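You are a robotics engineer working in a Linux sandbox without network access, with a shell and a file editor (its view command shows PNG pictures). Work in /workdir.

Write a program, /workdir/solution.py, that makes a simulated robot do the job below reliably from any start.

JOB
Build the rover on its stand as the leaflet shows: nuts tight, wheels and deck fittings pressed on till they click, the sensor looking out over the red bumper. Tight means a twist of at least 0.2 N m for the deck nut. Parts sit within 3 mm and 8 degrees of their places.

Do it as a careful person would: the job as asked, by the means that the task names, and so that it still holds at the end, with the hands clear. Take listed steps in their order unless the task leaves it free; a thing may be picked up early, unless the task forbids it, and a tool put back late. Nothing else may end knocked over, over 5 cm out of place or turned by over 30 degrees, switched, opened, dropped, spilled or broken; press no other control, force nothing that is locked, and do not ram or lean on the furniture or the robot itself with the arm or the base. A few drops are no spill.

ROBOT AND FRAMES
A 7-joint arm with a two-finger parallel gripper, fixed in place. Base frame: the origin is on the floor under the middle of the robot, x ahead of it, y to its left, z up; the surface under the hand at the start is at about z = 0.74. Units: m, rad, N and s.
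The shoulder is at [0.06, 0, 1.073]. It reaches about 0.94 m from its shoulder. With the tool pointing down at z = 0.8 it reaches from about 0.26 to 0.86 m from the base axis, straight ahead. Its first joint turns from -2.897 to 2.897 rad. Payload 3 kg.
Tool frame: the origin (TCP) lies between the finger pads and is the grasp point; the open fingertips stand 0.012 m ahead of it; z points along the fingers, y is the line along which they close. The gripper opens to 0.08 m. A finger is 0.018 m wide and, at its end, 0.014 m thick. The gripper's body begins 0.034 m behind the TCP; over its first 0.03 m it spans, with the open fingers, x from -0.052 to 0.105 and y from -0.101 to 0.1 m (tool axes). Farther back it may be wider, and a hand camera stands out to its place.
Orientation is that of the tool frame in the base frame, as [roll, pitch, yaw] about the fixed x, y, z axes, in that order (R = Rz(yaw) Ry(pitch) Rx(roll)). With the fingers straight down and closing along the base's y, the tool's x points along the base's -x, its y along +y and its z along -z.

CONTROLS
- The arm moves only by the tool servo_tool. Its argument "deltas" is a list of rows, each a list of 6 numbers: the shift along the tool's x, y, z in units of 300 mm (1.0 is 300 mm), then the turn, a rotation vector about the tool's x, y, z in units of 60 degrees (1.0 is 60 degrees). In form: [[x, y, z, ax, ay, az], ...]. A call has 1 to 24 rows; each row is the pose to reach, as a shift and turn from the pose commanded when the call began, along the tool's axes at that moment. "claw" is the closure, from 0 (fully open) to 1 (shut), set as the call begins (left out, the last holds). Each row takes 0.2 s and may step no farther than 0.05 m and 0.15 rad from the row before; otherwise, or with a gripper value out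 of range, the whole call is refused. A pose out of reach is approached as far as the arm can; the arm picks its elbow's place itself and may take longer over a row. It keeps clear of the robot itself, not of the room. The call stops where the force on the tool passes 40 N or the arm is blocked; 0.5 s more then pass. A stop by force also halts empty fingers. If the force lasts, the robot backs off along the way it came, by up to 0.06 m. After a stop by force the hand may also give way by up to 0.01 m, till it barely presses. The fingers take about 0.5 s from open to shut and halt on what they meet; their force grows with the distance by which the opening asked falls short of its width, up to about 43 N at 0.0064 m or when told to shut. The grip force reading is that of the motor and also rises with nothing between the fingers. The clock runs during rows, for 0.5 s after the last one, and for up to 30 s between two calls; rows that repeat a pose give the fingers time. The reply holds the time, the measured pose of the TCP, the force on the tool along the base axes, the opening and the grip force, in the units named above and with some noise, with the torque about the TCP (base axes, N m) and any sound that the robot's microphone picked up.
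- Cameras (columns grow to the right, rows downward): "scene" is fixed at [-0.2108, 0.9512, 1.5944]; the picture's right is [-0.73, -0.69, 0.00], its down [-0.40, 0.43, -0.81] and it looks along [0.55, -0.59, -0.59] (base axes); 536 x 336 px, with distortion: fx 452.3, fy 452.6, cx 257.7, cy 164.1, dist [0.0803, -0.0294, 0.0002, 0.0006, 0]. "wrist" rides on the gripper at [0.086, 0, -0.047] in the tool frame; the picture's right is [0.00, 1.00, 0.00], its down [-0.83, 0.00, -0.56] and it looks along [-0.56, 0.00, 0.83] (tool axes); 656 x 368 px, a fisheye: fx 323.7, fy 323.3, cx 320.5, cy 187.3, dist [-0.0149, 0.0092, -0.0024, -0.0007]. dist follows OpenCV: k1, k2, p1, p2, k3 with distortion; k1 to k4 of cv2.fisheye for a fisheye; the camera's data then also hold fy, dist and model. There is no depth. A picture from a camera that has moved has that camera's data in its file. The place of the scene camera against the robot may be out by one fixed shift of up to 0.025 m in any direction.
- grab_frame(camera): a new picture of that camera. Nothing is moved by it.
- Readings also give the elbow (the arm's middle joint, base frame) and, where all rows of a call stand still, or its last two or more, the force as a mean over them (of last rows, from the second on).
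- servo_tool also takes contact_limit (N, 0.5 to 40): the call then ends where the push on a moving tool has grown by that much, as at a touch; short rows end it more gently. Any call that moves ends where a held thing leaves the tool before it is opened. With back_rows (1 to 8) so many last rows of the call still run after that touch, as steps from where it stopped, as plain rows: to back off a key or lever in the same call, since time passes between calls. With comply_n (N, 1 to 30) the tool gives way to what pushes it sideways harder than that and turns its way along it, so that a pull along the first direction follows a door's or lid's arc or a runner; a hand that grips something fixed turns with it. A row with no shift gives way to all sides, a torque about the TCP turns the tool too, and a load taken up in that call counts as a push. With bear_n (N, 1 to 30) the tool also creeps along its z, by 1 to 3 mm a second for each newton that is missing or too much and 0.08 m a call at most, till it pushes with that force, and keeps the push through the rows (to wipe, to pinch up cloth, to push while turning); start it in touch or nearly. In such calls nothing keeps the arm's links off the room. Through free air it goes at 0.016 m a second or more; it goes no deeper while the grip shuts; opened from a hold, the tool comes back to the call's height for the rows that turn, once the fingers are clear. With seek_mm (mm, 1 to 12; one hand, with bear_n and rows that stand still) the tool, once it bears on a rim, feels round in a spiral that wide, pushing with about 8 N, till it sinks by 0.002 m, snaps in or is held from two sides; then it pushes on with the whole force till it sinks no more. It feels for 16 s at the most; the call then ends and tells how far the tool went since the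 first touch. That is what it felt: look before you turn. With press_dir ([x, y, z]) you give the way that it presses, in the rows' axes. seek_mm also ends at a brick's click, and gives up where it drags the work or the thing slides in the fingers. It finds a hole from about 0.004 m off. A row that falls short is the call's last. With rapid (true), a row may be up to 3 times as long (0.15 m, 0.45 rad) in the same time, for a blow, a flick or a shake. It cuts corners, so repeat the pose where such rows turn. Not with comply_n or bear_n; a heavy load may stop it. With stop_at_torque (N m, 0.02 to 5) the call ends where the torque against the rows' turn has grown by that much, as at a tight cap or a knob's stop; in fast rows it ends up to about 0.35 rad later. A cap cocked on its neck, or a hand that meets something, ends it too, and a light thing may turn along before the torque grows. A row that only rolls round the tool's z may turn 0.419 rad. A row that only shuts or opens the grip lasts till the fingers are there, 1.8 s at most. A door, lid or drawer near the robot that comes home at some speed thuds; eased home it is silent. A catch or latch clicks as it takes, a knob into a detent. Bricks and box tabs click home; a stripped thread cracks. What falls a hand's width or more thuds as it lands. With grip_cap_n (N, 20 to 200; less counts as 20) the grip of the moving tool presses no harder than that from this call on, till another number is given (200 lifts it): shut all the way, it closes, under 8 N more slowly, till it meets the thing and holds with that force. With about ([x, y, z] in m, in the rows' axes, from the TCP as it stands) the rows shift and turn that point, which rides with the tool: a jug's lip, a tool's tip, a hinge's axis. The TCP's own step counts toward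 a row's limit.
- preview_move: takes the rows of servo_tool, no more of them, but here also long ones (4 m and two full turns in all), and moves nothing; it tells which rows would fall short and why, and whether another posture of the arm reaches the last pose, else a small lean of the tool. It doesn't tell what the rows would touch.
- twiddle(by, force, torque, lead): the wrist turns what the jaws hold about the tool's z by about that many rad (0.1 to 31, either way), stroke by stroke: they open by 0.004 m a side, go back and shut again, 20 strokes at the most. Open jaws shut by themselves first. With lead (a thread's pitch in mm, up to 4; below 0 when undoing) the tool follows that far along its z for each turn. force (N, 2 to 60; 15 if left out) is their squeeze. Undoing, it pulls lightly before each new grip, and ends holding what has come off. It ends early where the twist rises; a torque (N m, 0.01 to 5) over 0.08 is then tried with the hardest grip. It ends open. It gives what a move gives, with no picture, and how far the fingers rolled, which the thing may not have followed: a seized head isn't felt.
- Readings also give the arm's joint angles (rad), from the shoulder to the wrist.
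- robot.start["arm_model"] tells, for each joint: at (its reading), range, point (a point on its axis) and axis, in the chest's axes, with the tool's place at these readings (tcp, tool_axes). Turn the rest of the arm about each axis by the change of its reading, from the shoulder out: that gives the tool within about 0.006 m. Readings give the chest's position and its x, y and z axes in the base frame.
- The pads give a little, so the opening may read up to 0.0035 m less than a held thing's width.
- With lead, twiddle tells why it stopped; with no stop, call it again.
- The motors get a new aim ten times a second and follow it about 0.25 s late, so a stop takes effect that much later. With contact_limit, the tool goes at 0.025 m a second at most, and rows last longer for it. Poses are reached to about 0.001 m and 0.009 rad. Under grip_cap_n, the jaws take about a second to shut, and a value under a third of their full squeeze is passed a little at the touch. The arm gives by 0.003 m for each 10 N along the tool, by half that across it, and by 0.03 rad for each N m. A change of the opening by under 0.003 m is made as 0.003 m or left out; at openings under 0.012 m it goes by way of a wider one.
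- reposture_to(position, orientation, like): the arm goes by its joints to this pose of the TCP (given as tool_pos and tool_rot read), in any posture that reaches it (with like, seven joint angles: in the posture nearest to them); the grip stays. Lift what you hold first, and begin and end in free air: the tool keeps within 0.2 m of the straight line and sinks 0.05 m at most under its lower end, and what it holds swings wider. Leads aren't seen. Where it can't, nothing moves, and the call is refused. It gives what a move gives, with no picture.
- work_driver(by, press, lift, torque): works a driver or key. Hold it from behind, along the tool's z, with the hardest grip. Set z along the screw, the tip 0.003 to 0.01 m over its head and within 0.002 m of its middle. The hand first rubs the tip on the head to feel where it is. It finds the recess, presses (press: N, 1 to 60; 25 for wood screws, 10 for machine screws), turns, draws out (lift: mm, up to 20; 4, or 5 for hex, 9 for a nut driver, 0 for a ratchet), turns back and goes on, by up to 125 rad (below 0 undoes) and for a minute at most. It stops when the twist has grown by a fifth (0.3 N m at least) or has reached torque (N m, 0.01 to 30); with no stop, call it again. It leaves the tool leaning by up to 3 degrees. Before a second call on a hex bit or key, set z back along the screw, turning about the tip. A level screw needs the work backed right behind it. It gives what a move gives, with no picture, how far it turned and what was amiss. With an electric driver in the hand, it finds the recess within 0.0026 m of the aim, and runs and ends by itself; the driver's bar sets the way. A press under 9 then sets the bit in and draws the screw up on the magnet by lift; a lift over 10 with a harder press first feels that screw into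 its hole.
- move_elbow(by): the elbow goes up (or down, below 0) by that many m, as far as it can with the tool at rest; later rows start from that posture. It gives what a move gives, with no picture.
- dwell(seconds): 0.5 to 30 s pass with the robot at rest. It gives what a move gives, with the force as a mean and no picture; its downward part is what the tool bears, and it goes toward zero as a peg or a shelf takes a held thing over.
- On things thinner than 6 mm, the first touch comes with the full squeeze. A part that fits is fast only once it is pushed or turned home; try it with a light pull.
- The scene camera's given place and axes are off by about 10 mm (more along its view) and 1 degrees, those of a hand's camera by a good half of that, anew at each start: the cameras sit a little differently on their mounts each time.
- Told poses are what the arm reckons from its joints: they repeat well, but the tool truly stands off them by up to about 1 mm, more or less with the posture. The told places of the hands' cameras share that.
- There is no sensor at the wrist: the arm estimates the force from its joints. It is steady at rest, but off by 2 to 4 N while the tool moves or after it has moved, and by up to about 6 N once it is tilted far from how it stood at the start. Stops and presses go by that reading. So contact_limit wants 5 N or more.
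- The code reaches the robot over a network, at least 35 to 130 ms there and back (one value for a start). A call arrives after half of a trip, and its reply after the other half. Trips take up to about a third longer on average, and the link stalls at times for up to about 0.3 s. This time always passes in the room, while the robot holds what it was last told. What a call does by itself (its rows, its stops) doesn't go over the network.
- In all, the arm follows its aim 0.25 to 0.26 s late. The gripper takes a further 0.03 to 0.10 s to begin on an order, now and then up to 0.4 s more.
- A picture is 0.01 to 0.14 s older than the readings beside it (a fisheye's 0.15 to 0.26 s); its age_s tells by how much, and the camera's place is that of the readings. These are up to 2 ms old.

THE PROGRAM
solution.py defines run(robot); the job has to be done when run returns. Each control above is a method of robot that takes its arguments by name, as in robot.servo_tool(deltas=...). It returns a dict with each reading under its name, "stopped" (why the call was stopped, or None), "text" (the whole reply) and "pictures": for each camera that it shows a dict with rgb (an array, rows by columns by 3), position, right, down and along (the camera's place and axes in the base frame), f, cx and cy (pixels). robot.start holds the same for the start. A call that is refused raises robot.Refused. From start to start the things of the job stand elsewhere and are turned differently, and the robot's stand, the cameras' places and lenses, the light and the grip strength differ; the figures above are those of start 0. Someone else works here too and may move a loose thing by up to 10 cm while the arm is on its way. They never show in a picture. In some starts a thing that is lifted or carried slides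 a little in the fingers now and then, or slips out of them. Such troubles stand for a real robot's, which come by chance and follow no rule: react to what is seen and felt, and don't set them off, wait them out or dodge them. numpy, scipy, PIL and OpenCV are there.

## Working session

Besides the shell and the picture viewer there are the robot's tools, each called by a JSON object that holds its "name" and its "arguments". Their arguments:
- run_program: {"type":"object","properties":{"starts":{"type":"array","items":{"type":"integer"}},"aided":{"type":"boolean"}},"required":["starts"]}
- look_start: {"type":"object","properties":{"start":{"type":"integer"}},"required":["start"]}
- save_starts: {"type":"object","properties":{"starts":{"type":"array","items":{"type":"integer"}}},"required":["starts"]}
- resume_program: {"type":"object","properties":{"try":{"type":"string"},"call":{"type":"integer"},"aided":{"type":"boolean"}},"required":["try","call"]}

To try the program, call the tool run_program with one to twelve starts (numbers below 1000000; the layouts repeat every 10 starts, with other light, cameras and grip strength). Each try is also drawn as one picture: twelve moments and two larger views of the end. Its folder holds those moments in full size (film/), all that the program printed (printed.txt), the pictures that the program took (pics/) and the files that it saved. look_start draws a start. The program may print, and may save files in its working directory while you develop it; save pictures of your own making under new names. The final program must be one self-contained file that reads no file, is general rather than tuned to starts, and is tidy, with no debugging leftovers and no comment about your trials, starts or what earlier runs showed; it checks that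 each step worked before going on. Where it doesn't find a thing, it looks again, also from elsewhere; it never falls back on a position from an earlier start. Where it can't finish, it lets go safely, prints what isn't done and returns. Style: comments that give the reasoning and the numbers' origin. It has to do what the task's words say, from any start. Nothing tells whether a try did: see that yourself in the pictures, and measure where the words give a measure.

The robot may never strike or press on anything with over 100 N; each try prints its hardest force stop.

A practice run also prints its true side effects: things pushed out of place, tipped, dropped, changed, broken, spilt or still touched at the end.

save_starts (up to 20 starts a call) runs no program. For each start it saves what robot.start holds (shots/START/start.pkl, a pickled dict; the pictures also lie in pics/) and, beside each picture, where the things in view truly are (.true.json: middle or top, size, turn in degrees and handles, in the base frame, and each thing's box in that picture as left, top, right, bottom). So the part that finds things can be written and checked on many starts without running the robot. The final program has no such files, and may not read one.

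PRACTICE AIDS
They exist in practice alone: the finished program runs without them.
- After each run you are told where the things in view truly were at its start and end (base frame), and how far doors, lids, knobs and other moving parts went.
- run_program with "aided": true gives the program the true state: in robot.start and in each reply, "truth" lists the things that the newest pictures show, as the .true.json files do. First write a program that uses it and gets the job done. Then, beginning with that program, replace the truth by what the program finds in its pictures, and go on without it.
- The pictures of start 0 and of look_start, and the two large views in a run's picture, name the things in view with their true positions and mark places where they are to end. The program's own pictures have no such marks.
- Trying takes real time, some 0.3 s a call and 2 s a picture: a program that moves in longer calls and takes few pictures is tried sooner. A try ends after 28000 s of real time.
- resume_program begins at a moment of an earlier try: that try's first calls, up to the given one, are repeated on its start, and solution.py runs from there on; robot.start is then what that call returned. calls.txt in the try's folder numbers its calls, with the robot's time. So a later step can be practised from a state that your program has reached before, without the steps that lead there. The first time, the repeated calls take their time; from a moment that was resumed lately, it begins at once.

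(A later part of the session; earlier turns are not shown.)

```bash
cd /workdir; cat src/h_scene.py
```

```text
# ---------------------------------------------------------------------------
# What lies where
# ---------------------------------------------------------------------------
HIGH, CLOSE = 0.38, 0.21  # viewing distances: from above the leaflet, and for exact poses


class Scene:
    def __init__(self, arm):
        self.arm = arm
        self.chassis = self.leaflet = self.table = None
        self.fixed, self.parts = [], []

    def bodies(self, *but):
        return [b for b in self.fixed + self.parts if b is not self.arm.load and b not in but]

    def room(self, *but):
        return Room(self.bodies(*but), self.leaflet)

    def loose(self, kind=None):
        return [p for p in self.parts if not p.fitted and kind in (None, p.kind)]

    def at(self, x, y):
        """The point on the table at this place in the chassis' axes."""
        return np.r_[apply(self.chassis.T, [x, y, 0])[:2], TABLE_Z]

    def look(self, target, distance, facing=None, tilt=15, part=None):
        """A picture of the target, as nearly from this distance, heading and tilt as the arm can; None if it can't.

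        If the target is a part, views in which other things hide it count as worse."""
        facing = heading(target) if facing is None else facing
        room, views = self.room(), []
        turns = 0, 25, -25, 50, -50, 90, -90, 130, -130
        for more, turned, steeper in itertools.product((0, 0.05, 0.1), turns, (0, 15, 30)):
            ahead = level(facing + turned * DEG)
            along = np.sin((tilt + steeper) * DEG) * ahead - np.cos((tilt + steeper) * DEG) * EZ
            camera = frame(along, np.cross(ahead, along), target - (distance + more) * along)
            hiding = 250 * hidden(part, camera[:3, 3], self.bodies(part)) if part else 0
            views.append((500 * more + abs(turned) + 1.2 * steeper + hiding, camera @ inv(CAMERA)))
        views = [T for _, T in sorted(views, key=lambda v: v[0]) if room.height(T) > room.floor + 0.012]
        views = [T for T, strain in zip(views, self.arm.strain(views, room)) if strain < 2.5]
        for T in itertools.islice((T for T in views if room.clearance(T, OPEN) > 0.9 * FAR), 4):
            try:
                self.arm.travel(T, room)
                return self.arm.picture()
            except Trouble as trouble:
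                note("look:", trouble)  #D
                continue
        return None

    def find_chassis(self):
        """Look at the blue patches of the first pictures, then all over the table.  Returns the picture that shows it."""
        first = self.arm.reading["pictures"]
        pictures = Picture(first["scene"]), Picture(first["wrist"], hand=fingers(self.arm.T, self.arm.opening))
        patches = [b for p in pictures for b in blobs(p, p.labels, ROVER.key, ROVER.rests[0][2, 3])]
        spots = [spot for spot, area in sorted(patches, key=lambda b: -b[1])
                 if area > 0.002 and 0.3 < np.hypot(*spot[:2]) < 0.9]
        for spot in spots[:3] + [0.6 * level(a * DEG) for a in (0, 30, -30, 60, -60)]:
            picture = self.look(np.r_[spot[:2], TABLE_Z], HIGH)
            found = search(ROVER, 1, [picture], [], lambda p: True) if picture else []
            note("chassis", spot, [p.score for p in found])  #D
            if found and found[0].score > 0.2:
                self.chassis = found[0]
                self.fixed = [self.chassis, Body(STAND, self.chassis.T)]
                return picture
        raise Trouble("the chassis is nowhere to be seen")

    def survey(self):
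        """Find the chassis, the leaflet and the parts, and true up the camera's mount on the way."""
        pictures = [self.find_chassis()]
        back = heading(-self.chassis.T[:, 0])
        pictures += [self.look(self.at(-0.03, y), HIGH) for y in (-0.16, -0.36, 0.16, 0.36)]
        pictures = [p for p in pictures if p]
        self.leaflet = find_leaflet(pictures, self.chassis)
        if not self.leaflet:
            pictures += filter(None, [self.look(self.at(-0.2, y), HIGH + 0.05, back) for y in (0.15, -0.15)])
            self.leaflet = find_leaflet(pictures, self.chassis)
        if not self.leaflet:
            raise Trouble("the leaflet, which the arm has to keep off, is nowhere to be seen")
        middle = self.chassis.middle
        close = [p for p in (self.look(middle, CLOSE, back + a * DEG, tilt) for a, tilt in
                             ((100, 20), (55, 35), (0, 15), (-55, 35), (-100, 20))) if p]
        for views in (close, close + pictures):
            self.arm.mount, share = calibrate(self.chassis, views, self.fixed[1:], self.arm.mount)
            self.fixed[1].T = self.chassis.T
            for picture in pictures:
                picture.T = picture.told @ self.arm.mount
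        note("mount", self.arm.mount[:3, 3] / MM, rotvec(self.arm.mount) / MM, share, self.chassis.T[:3, 3])  #D
        if share < 0.4:
            raise Trouble("the chassis does not look as the leaflet shows it")
        self.gather(pictures + close)
        self.sweep()
        for wheel in self.loose(KINDS["wheel"]):
            self.fixed.append(Body(CRADLE, pose(np.r_[wheel.T[:2, 3], TABLE_Z]) @ rot_z(heading(wheel.T[:, 2]) + np.pi / 2)))
        outline = np.vstack([b.points[:, :2] for b in self.bodies()])
        self.table = cv2.convexHull(outline.astype(np.float32))

    def sweep(self):
        """While parts are missing, look the whole work place over from one side and then from the other."""
        for turned in (45, -45):
            if self.missing():
                spots = [self.at(x, y) for y in (-0.4, -0.2, 0, 0.2, 0.4) for x in (0.13, -0.13)]
                views = [self.look(spot, 0.27, heading(spot) + turned * DEG, 20) for spot in spots]
                views = [p for p in views if p]
                self.gather(views, fallen=True)
                for spot in spots[::3]:
                    self.gather_askew(views, spot)

    def missing(self):
        return {kind: n for kind in KINDS.values() if (n := kind.count - sum(p.kind is kind for p in self.parts)) > 0}

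    def on_table(self, spots, margin=-0.01):
        """Which spots are on the work place and not on or behind the leaflet, whose print shows the parts too."""
        x, y, _ = apply(inv(self.chassis.T), spots).T
        _, aside, before = apply(inv(self.leaflet.T), spots).T
        return (-0.33 < x) & (x < 0.4) & (abs(y) < 0.7) & ((before > margin) | (abs(aside) > LEAFLET_WIDTH / 2 + 0.04))

    def around(self, spot, radius):
        return lambda spots: self.on_table(spots, 0.02) & (np.linalg.norm((spots - spot)[..., :2], axis=-1) < radius)

    def gather(self, pictures, fallen=False):
        """Add the missing parts that these pictures show.  A doubtful one gets a close look first."""
        doubtful = []
        for kind, wanted in self.missing().items():
            found = search(kind, wanted, pictures, self.bodies() + [self.leaflet], self.on_table, fallen)
            note("gather", kind.name, [round(p.score, 2) for p in found])  #D
            self.parts += [p for p in found[:wanted] if p.score > SURE]
            doubtful += [p for p in found[:wanted + 2] if p.score <= SURE]
        for guess in sorted(doubtful, key=lambda p: -p.score):
            if guess.kind in self.missing() and not any(overlap(guess, p) for p in near(guess, self.parts, 0)):
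                picture = self.look(guess.middle, CLOSE - 0.03, part=guess)
                found = search(guess.kind, 1, [picture], self.bodies() + [self.leaflet],
                               lambda spot: np.linalg.norm(spot - guess.middle) < 0.03, fallen) if picture else []
                note("close", guess.kind.name, guess.middle, guess.score, [round(p.score, 2) for p in found])  #D
                self.parts += [p for p in found[:1] if p.score > FAIR]

    def gather_askew(self, pictures, spot):
        """Add a missing part that lies on or against something near the spot, if close looks bear it out."""
        for kind in self.missing():
            known = self.bodies() + [self.leaflet]
            views = [p for p in pictures if np.linalg.norm(p.eye - spot) < 0.45 and p.inside(p.project(spot))]
            part = rummage(kind, views[:5], known, self.around(spot, 0.2)) if views else None
            note("askew", kind.name, part and (part.score, part.share, part.middle))  #D
            if part and part.score > 0.12:
                views = self.views(part.middle, CLOSE - 0.03, (0, 75, -75), part)
                again = rummage(kind, views, known, self.around(part.middle, 0.06)) if len(views) > 1 else None
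                judge(part, views, known, ASKEW, reaches=(9, 6, 4, 3, 2, 2))
                part = again if again and again.score * again.weight > part.score * part.weight else part
                note("askew close", part.score, part.share, mm(part.T), truly(part))  #D
                if len(views) > 1 and part.score > (0.15 if part.share > 0.7 else 0.8 * FAIR):
                    part.vouched = True
                    self.parts.append(part)

    def confirm(self, part, pictures):
        """Fit a loose part anew to close pictures.  Returns whether it is still there."""
        others = self.bodies(part)
        rivals = [Part(part.kind, part.T @ flip) for flip in part.kind.flips]
        rivals = [p for p in rivals if abs(p.points[:, 2].min() - part.points[:, 2].min()) < MM]
        # Some views hardly tell a part from its flipped self; then what was seen before stands.
        best = max(rivals, key=lambda p: judge(p, pictures, others, reaches=(9, 6, 4, 3, 2, 2)) + 0.07 * (p is rivals[0]))
        note("confirm", part.kind.name, [round(float(p.score), 2) for p in rivals], best.share, mm(inv(part.T) @ best.T), truly(best))  #D
        # In the hand's shadow the paints may fail, but not the edges.
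        there = best.score > FAIR or best.share > (0.5 if len(pictures) > 1 else 0.3 if part.vouched else 0.65)
        part.weight = best.weight
        if part.vouched and len(pictures) == 1 and part.weight < GLIMPSE:  # it is hidden from here, but was just seen
            return True
        if there:  # how a round part is turned about its axis can't be seen, so that stays as it was
            part.T = best.T if part.kind.fold else frame(best.T[:3, 2], part.T[:3, 0], best.T[:3, 3])
        return there

    def views(self, spot, distance, turns=(0, 60, -60), part=None):
        return [p for p in (self.look(spot, distance, heading(spot) + a * DEG, 25, part) for a in turns) if p]

    def views_under_rover(self):
        """Slanting pictures from all four sides, which also show what has rolled under it."""
        edges = [self.at(x, y) for x, y in ((0.08, 0), (0, 0.05), (-0.08, 0), (0, -0.05))]
        return [p for p in (self.look(e + 0.03 * EZ, 0.22, heading(self.at(0, 0) - e), 40) for e in edges) if p]

    def review(self, spot):
        """Look a place over: strike off the loose parts that are gone from it, and find what is missing."""
        spot = np.r_[spot[:2], TABLE_Z + 0.02]
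        pictures = self.views(spot, 0.25)
        self.refit_rover(pictures)
        for part in self.loose():
            if np.linalg.norm(part.middle - spot) < 0.16 and seeing(part, pictures, 3):
                part.vouched = self.confirm(part, seeing(part, pictures, 3))
                if not part.vouched and (part.weight > GLIMPSE or part.failed):  # else it is merely hidden
                    self.parts.remove(part)
        self.gather(pictures, fallen=True)
        self.gather_askew(pictures, spot)
        if self.missing() and np.linalg.norm(spot - self.chassis.middle) < 0.3:
            pictures = self.views_under_rover()
            self.gather(pictures, fallen=True)
            self.gather_askew(pictures, self.chassis.middle)
        self.sweep()

    def seated(self, part, offset=0):
        """Whether the part is seen on its seat, or this far off; if one picture leaves a doubt, from more sides."""
        def share(pictures):
            seen = Part(part.kind, moved(part.T, offset))
            result = fit(seen, pictures, near(part, self.bodies()), np.r_[[0.7 * MM] * 3, [1 * DEG] * 3], reaches=(3, 2, 2))
            note("seated", part.kind.name, *result, mm(inv(part.T) @ seen.T), truly(part))  #D
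            return result[0]

        return share([self.arm.picture()]) > 0.3 or share(self.views(part.middle, CLOSE)) > 0.2

    def refit_rover(self, pictures):
        """The chassis has about a millimetre of play in its stand.  Follow it, with all that is on it."""
        fitted = [p for p in self.parts if p.fitted]
        decks = [p for p in fitted if p.kind.name == "deck"]
        body = decks[0] if decks else self.chassis
        seen = Body(body.shape, body.T)
        others = self.bodies(body) + ([self.arm.load] if self.arm.load else [])
        share, weight = fit(seen, pictures, others, np.array([1.5 * MM, 1.5 * MM, 0.01 * MM, 1e-5, 1e-5, 1.5 * DEG]))
        note("rover", share, weight, mm(inv(body.T) @ seen.T), truly(seen))  #D
        if share > 0.5 and weight > 30:
            change = seen.T @ inv(body.T)
            change = frame(EZ, change[:3, 0], change[:3, 3])  # squared up, or rounding errors would treble each time
            for part in [self.chassis] + fitted:
                part.T = change @ part.T
```

```bash
cd /workdir; cat src/a_geom.py src/b_solid.py src/c_shapes.py
```

```text
import functools
import heapq
import itertools
import time

import cv2
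import numpy as np
from scipy.spatial.transform import Rotation

# ---------------------------------------------------------------------------
# Poses are 4 x 4 matrices.  Lengths are metres, except in the shape tables.
# ---------------------------------------------------------------------------
MM = 0.001
DEG = np.pi / 180
EX, EY, EZ = np.eye(3)


def unit(v):
    v = np.asarray(v, float)
    return v / np.maximum(np.linalg.norm(v, axis=-1, keepdims=True), 1e-12)


def pose(p=(0, 0, 0), R=None):
    T = np.eye(4)
    T[:3, 3] = p
    if R is not None:
        T[:3, :3] = R
    return T


def shift(x=0.0, y=0.0, z=0.0):
    return pose((x, y, z))


def turn(vector):
    return pose(R=cv2.Rodrigues(np.asarray(vector, float))[0])


def rot_x(a):
    return turn(a * EX)


def rot_y(a):
    return turn(a * EY)


def rot_z(a):
    return turn(a * EZ)


def inv(T):
    return pose(-T[:3, :3].T @ T[:3, 3], T[:3, :3].T)


def apply(T, points):
    return np.asarray(points, float) @ T[:3, :3].T + T[:3, 3]


def moved(T, offset):
    """T displaced along the base axes."""
    return pose(T[:3, 3] + offset, T[:3, :3])


def rotvec(T):
    return Rotation.from_matrix(T[:3, :3]).as_rotvec()


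def gap(A, B):
    """Distance and angle between two poses."""
    D = inv(A) @ B
    return np.linalg.norm(D[:3, 3]), np.linalg.norm(rotvec(D))


def blend(A, B, t):
    D = inv(A) @ B
    return A @ pose(t * D[:3, 3]) @ turn(t * rotvec(D))


def heading(v):
    return np.arctan2(v[1], v[0])


def level(a):
    return np.array([np.cos(a), np.sin(a), 0.0])


def wrap(a):
    return (a + np.pi) % (2 * np.pi) - np.pi


def frame(z, x, p=(0, 0, 0)):
    """The pose with this z axis whose x axis is as near to x as it can be."""
    z = unit(z)
    x = unit(x - z * (z @ x))
    return pose(p, np.stack([x, np.cross(z, x), z], 1))


# ---------------------------------------------------------------------------
# Solids.  Every thing is a few boxes, rods and balls.  The same shapes serve
# to predict edges in a picture and to keep the hand clear.
# ---------------------------------------------------------------------------
TABLE_Z = 0.7405

# Colours (R, G, B) of upward faces in a picture scaled so that the table is 1, 1, 1.
PAINT = {
    "table": (1.0, 1.0, 1.0),
    "blue": (0.25, 0.5, 1.05),
    "orange": (1.55, 0.66, 0.17),
    "red": (1.4, 0.25, 0.22),
    "yellow": (1.5, 1.15, 0.2),
    "brass": (1.15, 0.78, 0.12),
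    "green": (0.2, 0.75, 0.28),
    "wood": (1.3, 1.0, 0.6),
    "black": (0.3, 0.3, 0.3),
    "white": (1.4, 1.4, 1.38),
    "label": (1.4, 1.4, 1.38),
    "steel": (1.2, 1.2, 1.2),
    "paper": (1.5, 1.5, 1.45),
    "hole": (0.3, 0.3, 0.3),
    "hand": (0.5, 0.5, 0.5),
}
COLOUR = {name: i for i, name in enumerate(PAINT)}
RGB = np.array(list(PAINT.values()))


class Solid:
    def __init__(self, kind, colour, T, half, bevel=0.0):
        self.kind, self.colour, self.T = kind, COLOUR[colour], T
        self.half, self.bevel = np.asarray(half, float), bevel
        self.radius = np.linalg.norm(self.half)
        self.points = self.skin(np.clip(self.radius / 4, 3 * MM, 10 * MM))

    def distance(self, p):
        """Signed distance of points given in the solid's own frame."""
        if self.kind == "ball":
            return np.linalg.norm(p, axis=-1) - self.half[0]
        if self.kind == "rod":
            q = np.stack([np.hypot(p[..., 0], p[..., 1]), np.abs(p[..., 2])], -1) - self.half[1:]
        else:
            q = np.abs(p) - self.half
        return np.linalg.norm(np.maximum(q, 0), axis=-1) + np.minimum(q.max(-1), 0)

    def hit(self, o, d):
        """Depth (inf for a miss) and normal where the rays from o along d enter."""
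        d = np.where(np.abs(d) < 1e-9, 1e-9, d)
        t0, t1 = (-self.half - o) / d, (self.half - o) / d
        near, far = np.minimum(t0, t1), np.maximum(t0, t1)
        normal = -np.sign(d) * np.eye(3)[near.argmax(1)]
        near, far = near.max(1), far.min(1)
        if self.kind != "box":
            round_axes = np.array([1, 1, self.kind == "ball"])
            e, c = d * round_axes, o * round_axes
            a, b = (e * e).sum(1), e @ c
            root = b * b - a * (c @ c - self.half[0] ** 2)
            width = np.sqrt(np.maximum(root, 0))
            enter, leave = (-b - width) / a, (-b + width) / a
            side = enter >= near
            normal[side] = (c + e[side] * enter[side, None]) / self.half[0]
            near, far = np.maximum(near, enter), np.where(root > 0, np.minimum(far, leave), -1)
        return np.where((near < far) & (near > 0), near, np.inf), normal

    def edges(self, step):
        """Points along the fixed edges, with the normals of the two faces that meet there."""
        rows = [np.zeros((0, 9))]
        if self.kind == "box":
            for a, s, t in itertools.product(range(3), (-1, 1), (-1, 1)):
                along, n1, n2 = np.roll(np.eye(3), -a, 0) * [[1], [s], [t]]
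                u = spread(self.half[a] - self.bevel, step)
                p = (n1 + n2) * self.half + np.outer(u, along)
                rows.append(np.hstack([p, np.tile(np.r_[n1, n2], (len(p), 1))]))
        elif self.kind == "rod":
            out = ring(max(12, int(2 * np.pi * self.half[0] / step)))
            for s in (-1, 1):
                rows.append(np.hstack([(out + s * EZ) * self.half, out, np.tile(s * EZ, (len(out), 1))]))
        return np.vstack(rows)

    def limb(self, eye, step):
        """Points and tangents where the round surface turns away from the eye."""
        r = self.half[0]
        if self.kind == "ball":
            F = frame(eye, np.array([0.6, 0.48, 0.64]))[:3, :3]
            out = ring(int(2 * np.pi * r / step))
            return r * out @ F.T, np.cross(EZ, out) @ F.T
        reach = np.hypot(eye[0], eye[1])
        if self.kind == "box" or reach <= r:
            return np.zeros((0, 3)), np.zeros((0, 3))
        u = np.outer(spread(self.half[2] - self.bevel, step), EZ)
        p = np.vstack([r * level(heading(eye) + s * np.arccos(r / reach)) + u for s in (-1, 1)])
        return p, np.tile(EZ, (len(p), 1))

    def skin(self, step):
        """Points all over the surface, corners included."""
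        if self.kind == "box":
            axes = [np.linspace(-h, h, int(2 * h / step) + 2) for h in self.half]
            p = np.stack(np.meshgrid(*axes), -1).reshape(-1, 3)
            return p[(np.abs(p) > self.half - 1e-9).any(1)]
        r, h = self.half[1:]
        out = ring(max(8, int(2 * np.pi * r / step)))
        if self.kind == "ball":
            return np.vstack([r * (out * np.cos(a) + EZ * np.sin(a)) for a in np.linspace(-1.4, 1.4, 7)])
        side = [r * out + z * EZ for z in np.linspace(-h, h, int(2 * h / step) + 2)]
        ends = [k * ring(max(3, int(2 * np.pi * k / step))) + z * EZ
                for k in np.arange(r - step, 0, -step) for z in (-h, h)]
        return np.vstack(side + ends)


def spread(half, step):
    n = int(2 * half / step + 0.3)
    return (np.arange(n) - (n - 1) / 2) * step


def ring(n):
    a = np.arange(n) * 2 * np.pi / n
    return np.stack([np.cos(a), np.sin(a), 0 * a], 1)


def box(colour, x, y, z, bevel=0.0):
    """Each extent is (from, to) in mm, or one number for -it to +it."""
    low, high = np.array([sorted(e) if np.ndim(e) else (-e, e) for e in (x, y, z)]).T * MM
    return Solid("box", colour, pose((low + high) / 2), (high - low) / 2, bevel * MM)


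def rod(colour, radius, axis, span, at=(0, 0, 0), bevel=0.0):
    middle = (np.array(at) + np.mean(span) * axis) * MM
    half = np.array([radius, radius, np.ptp(span) / 2]) * MM
    return Solid("rod", colour, frame(axis, np.roll(axis, 1), middle), half, bevel * MM)


def ball(colour, radius, at):
    return Solid("ball", colour, pose(np.array(at) * MM), [radius * MM] * 3)


class Shape:
    def __init__(self, *solids):
        self.solids = solids
        self.points = np.vstack([apply(s.T, s.skin(3.5 * MM if s.radius < 0.15 else 10 * MM)) for s in solids])
        low, high = self.points.min(0), self.points.max(0)
        self.middle = (low + high) / 2
        self.radius = np.linalg.norm(self.points - self.middle, axis=1).max()
        self.step = np.clip(self.radius / 20, 1.2 * MM, 3 * MM)
        self.edges = [s.edges(self.step) for s in solids]

    def outline(self, eye):
        """Edge points that face the eye: sharp corner, rounded place, tangent, solid's number."""
        rows = []
        for i, (solid, edges) in enumerate(zip(self.solids, self.edges)):
            e = apply(inv(solid.T), eye)
            p, n1, n2 = np.split(edges, 3, 1)
            f1, f2 = (n1 * (e - p)).sum(1, keepdims=True), (n2 * (e - p)).sum(1, keepdims=True)
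            # On a rounded edge the outline lies where the normal is square to the view.
            m = unit(np.where(f1 * f2 < 0, n1 * np.abs(f2) + n2 * np.abs(f1), n1 + n2))
            keep = np.maximum(f1, f2)[:, 0] > 0
            limb, along = solid.limb(e, self.step)
            sharp = np.vstack([p[keep], limb])
            true = np.vstack([(p + solid.bevel * (m - n1 - n2))[keep], limb])
            along = np.vstack([np.cross(n1, n2)[keep], along]) @ solid.T[:3, :3].T
            rows.append(np.c_[apply(solid.T, sharp), apply(solid.T, true), along, np.full(len(sharp), i)])
        rows = np.vstack(rows)
        return rows[:, 0:3], rows[:, 3:6], rows[:, 6:9], rows[:, 9].astype(int)


class Body:
    """A shape at a pose in the base frame."""

    def __init__(self, shape, T):
        self.shape, self.T = shape, T

    @property
    def middle(self):
        return apply(self.T, self.shape.middle)

    @property
    def points(self):
        return apply(self.T, self.shape.points)

    def distance(self, points):
        p = apply(inv(self.T), points)
        return np.min([s.distance(apply(inv(s.T), p)) for s in self.shape.solids], 0)


def cast(bodies, eye, rays):
    """First hit of each ray: depth, colour, normal, and the numbers of the body and its solid."""
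    n = len(rays)
    depth = np.where(rays[:, 2] < 0, (TABLE_Z - 0.005 - eye[2]) / np.minimum(rays[:, 2], -1e-6), 9.0)
    colour, normal, owner = np.zeros(n, int), np.tile(EZ, (n, 1)), np.full((n, 2), -1)

    def passing(middle, radius):
        v = middle - eye
        return np.flatnonzero(rays @ v > np.sqrt(max(v @ v - radius ** 2, 0)) - 1e-9 - (v @ v < radius ** 2))

    for b, body in enumerate(bodies):
        if not len(passing(body.middle, body.shape.radius)):
            continue
        for s, solid in enumerate(body.shape.solids):
            T = body.T @ solid.T
            i = passing(T[:3, 3], solid.radius)
            if len(i):
                t, face = solid.hit((eye - T[:3, 3]) @ T[:3, :3], rays[i] @ T[:3, :3])
                first = t < depth[i]
                i = i[first]
                depth[i], colour[i], owner[i] = t[first], solid.colour, (b, s)
                normal[i] = face[first] @ T[:3, :3].T
    return depth, colour, normal, owner


def pocket(x, y, a, b):
    """Walls 3 mm thick and 6 mm high round a floor of 2a by 2b."""
    return [box("blue", (x - a - 3.1, x + a + 3.1), (y + s * b, y + s * (b + 3.1)), (0, 6.1)) for s in (-1, 1)] + \
           [box("blue", (x + s * a, x + s * (a + 3.1)), (y - b, y + b), (0, 6.1)) for s in (-1, 1)]


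CORNERS = list(itertools.product((1, -1), (1, -1)))
CHASSIS = Shape(
    box("blue", 83.9, 52.8, (-4, 0)),
    box("red", (77, 84), 45, (0, 14.2), 1),
    *pocket(0, 0, 29.35, 17.35),
    *[wall for sx, sy in CORNERS for wall in pocket(39 * sx, 40 * sy, 31.35, 9.85)],
    *[rod("blue", 2.7, EZ, (0, 22), (52 * s, 0, 0)) for s in (1, -1)],
    *[rod("steel", 3.1, EZ, (22, 39.6), (52 * s, 0, 0), 2) for s in (1, -1)],
    box("wood", 92, 45, (-9, -4)),
    box("wood", 18, 60, (-9, -4)),
    *[box("wood", (85 * s, 92 * s), 30, (-4, 1.8)) for s in (1, -1)],
    *[box("wood", 18, (54 * s, 60 * s), (-4, 1.8)) for s in (1, -1)])
STAND = Shape(box("wood", 70, 30, (-54, -9)))
DECK = Shape(
    box("orange", (-84, 108), 50, (0, 4)),
    box("black", 12.1, 15.1, (4, 20), 1),
    *[rod("hole", 3.5, EZ, (-0.02, 4.02), (52 * s, 0, 0)) for s in (1, -1)],
    *[rod("orange", 3.1, EZ, (4, 11.5), (95, 38 * s, 0)) for s in (1, -1)],
    box("orange", (91.5, 98.5), 5, (4, 12.5)))
PACK = Shape(box("black", 28.9, 16.9, 9.5, 1.5), box("label", 20, 13, (9.4, 9.52)))
MOTOR = Shape(
    box("yellow", (-31, 7.5), 9.4, 11, 1),
    box("steel", (7.5, 26.5), 8.5, 11, 3),
    box("black", (26.5, 30.7), 7.6, 9.3, 1),
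    rod("white", 3.9, EY, (9.4, 15.4), (-19.5, 0, 0)),
    rod("white", 2.8, EY, (15.4, 25.4), (-19.5, 0, 0), 0.5))
SPACER = Shape(rod("white", 7.4, EZ, (-11, 11)), rod("hole", 3.2, EZ, (-11.02, 11.02)))
NUT = Shape(rod("brass", 12.75, EZ, (-7, 7)), rod("hole", 3, EZ, (-7.02, 7.02)))
WHEEL = Shape(
    rod("black", 27.9, EZ, (-10, 10), bevel=3),
    rod("white", 20.5, EZ, (-10.02, 10.02)),
    rod("hole", 2.8, EZ, (-10.04, 0)),
    rod("red", 4.4, EZ, (0, 10.5)))
# One wheel's half of a cradle: the board and two chocks.
CRADLE = Shape(box("wood", 50, 20, (0, 5)), *[box("wood", (17 * s, 23 * s), 20, (5, 10)) for s in (1, -1)])
CONTROL = Shape(box("green", 21.8, 27.8, 11, 1.5), box("label", 18, 24, (10.9, 11.02)))
BEACON = Shape(rod("black", 8, EZ, (0, 9.2)), rod("red", 7.9, EZ, (9.2, 16)), ball("red", 7.88, (0, 0, 16)))
SENSOR = Shape(
    box("white", 10, 11, (0, 25.7), 0.5),
    box("white", (-8.6, 2.6), 23, (25.7, 46), 1.5),
    *[rod("steel", 7.3, EX, (2.6, 12.6), (0, 12.6 * s, 36)) for s in (1, -1)],
    *[rod("black", 6.6, EX, (2.6, 12.62), (0, 12.6 * s, 36)) for s in (1, -1)])
LEAFLET_WIDTH = 0.43
LEAFLET = Shape(box("paper", (-310, 0), 220, (-3, 0)))

# The hand in the tool frame: its tapering bar, the box opposite the camera, the camera, the wrist.
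PALM = Shape(
    box("hand", 20, 101, (-60, -34)),
    box("hand", 26, 102, (-85, -55)),
    box("hand", 32, 102, (-145, -80)),
    box("hand", (-52, -20), 20, (-82, -45)),
    box("hand", (20, 105), 22, (-90, -58)),
    box("hand", (72, 97), 22, (-60, -52)),
    box("hand", (72, 88), 22, (-52, -45)),
    box("hand", 48, 48, (-230, -110)))
# One finger, with its pad at y = 0.
FINGER = Shape(
    box("hand", 9, (0, 14.2), (-7, 12)),
    box("hand", 9.5, (2, 18), (-13, -7)),
    box("hand", 10, (5, 22.5), (-19, -13)),
    box("hand", 10.5, (9, 26), (-36, -19)))


def fingers(tool, opening):
    return [Body(FINGER, tool @ rot_z(a) @ shift(y=opening / 2)) for a in (0, np.pi)]


def resting(shape, T):
    """The shape turned as by T, lying on the table with its middle over the origin."""
    return moved(T, np.r_[-apply(T, shape.middle)[:2], TABLE_Z - apply(T, shape.points)[:, 2].min()])


class Kind:
    """What the parts of one kind have in common.

    key    the colour by which to spot one.
    ups    its own axes that may point up when it lies on the table; the first `usual` of
           them are how it is laid out, the others how it may lie after a fall.
    grips  (point in mm, closing axis, width in mm), the best first.
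    fold   in how many turns about its z it looks alike; 0 for a round part.
    rise   how many mm above the grip's point to hold it, so that the fingertips clear its seat."""

    def __init__(self, name, count, shape, key, ups, usual, grips, fold, rise=0):
        self.name, self.count, self.shape, self.key = name, count, shape, COLOUR[key]
        self.fold, self.rise = fold, rise * MM
        # The turns that leave it as it was; a nut and a spacer go on either way up.
        self.alike = np.array([rot_z(a * DEG) @ rot_x(b) for a in range(0, 360, 360 // (fold or 24))
                               for b in ((0, np.pi) if name in ("nut", "spacer") else (0,))])
        self.flips = [np.eye(4)]  # the turns after which it looks much the same from afar
        self.grips = [(np.array(point) * MM, axis, width * MM) for point, axis, width in grips]
        self.rests = [resting(shape, inv(frame(up, EX if abs(up[0]) < 0.5 else EZ))) for up in ups]
        self.laid, self.fallen = self.rests[:usual], self.rests[usual:]


# Laid face down, the sensor rests on its eyes and its foot, 4 degrees off level.
FACE_DOWN = np.array([-np.cos(4 * DEG), 0, np.sin(4 * DEG)])
KINDS = {k.name: k for k in (
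    Kind("deck", 1, DECK, "orange", [EZ], 1, [((0, 0, 19), EY, 30), ((0, 0, 19), EX, 24)], 1),
    Kind("wheel", 4, WHEEL, "black", [EZ, EY, -EZ], 0, [((0, 0, 0), EY, 56), ((0, 0, 0), EZ, 20)], 0, 5),
    Kind("control unit", 1, CONTROL, "green", [EZ, -EZ, EX, EY], 1,
         [((0, 0, 0), EX, 44), ((0, 0, 0), EY, 56), ((0, 0, 0), EZ, 22)], 2, 4),
    Kind("power pack", 1, PACK, "black", [EZ, -EZ, EY, EX], 1,
         [((0, 0, 0), EY, 34), ((0, 0, 0), EX, 58), ((0, 0, 0), EZ, 19)], 2, 11),
    Kind("motor", 4, MOTOR, "yellow", [EZ, -EZ, EY, EX], 2,
         [((-2.5, 0, 0), EY, 19), ((-2.5, 0, 0), EZ, 22), ((0, 0, 0), EX, 62)], 1, 11),
    Kind("nut", 2, NUT, "yellow", [EZ, EY], 1, [((0, 0, 0), EY, 25.5), ((0, 0, 0), EZ, 14)], 0, 7.5),
    Kind("beacon", 2, BEACON, "red", [EY, EZ], 1, [((0, 0, 11), EY, 16), ((0, 0, 12), EZ, 24)], 0, 4),
    Kind("sensor", 1, SENSOR, "white", [FACE_DOWN, EZ, EX, -EZ], 1, [((-2, 0, 36), EY, 46), ((0, 0, 12), EY, 22)], 1, 4),
    Kind("spacer", 2, SPACER, "white", [EZ, EY], 1, [((0, 0, 0), EY, 14.8), ((0, 0, 0), EZ, 22)], 0, 6))}
KINDS["wheel"].laid = [moved(KINDS["wheel"].rests[1], 5 * MM * EZ)]  # it stands on the board of its cradle
KINDS["wheel"].flips.append(rot_x(np.pi))
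KINDS["motor"].flips += [rot_x(a * DEG) for a in (90, 180, 270)]
ROVER = Kind("chassis", 1, CHASSIS, "blue", [EZ], 1, [], 1)
ROVER.rests[0][2, 3] += 45 * MM  # the stand's pedestal


class Part(Body):
    def __init__(self, kind, T):
        super().__init__(kind.shape, T)
        self.kind, self.fitted = kind, False
        self.weight = self.share = 0.0  # how much of its edges was in view, and what share of that was met
        self.score = 0.0  # how well it matched in all
        self.vouched = False  # whether it was seen from several sides after a trouble
        self.cleared = None  # the pose in which it was found to stay within reach as the rover grows
        self.failed = []  # the tool's poses in which taking it went wrong
```

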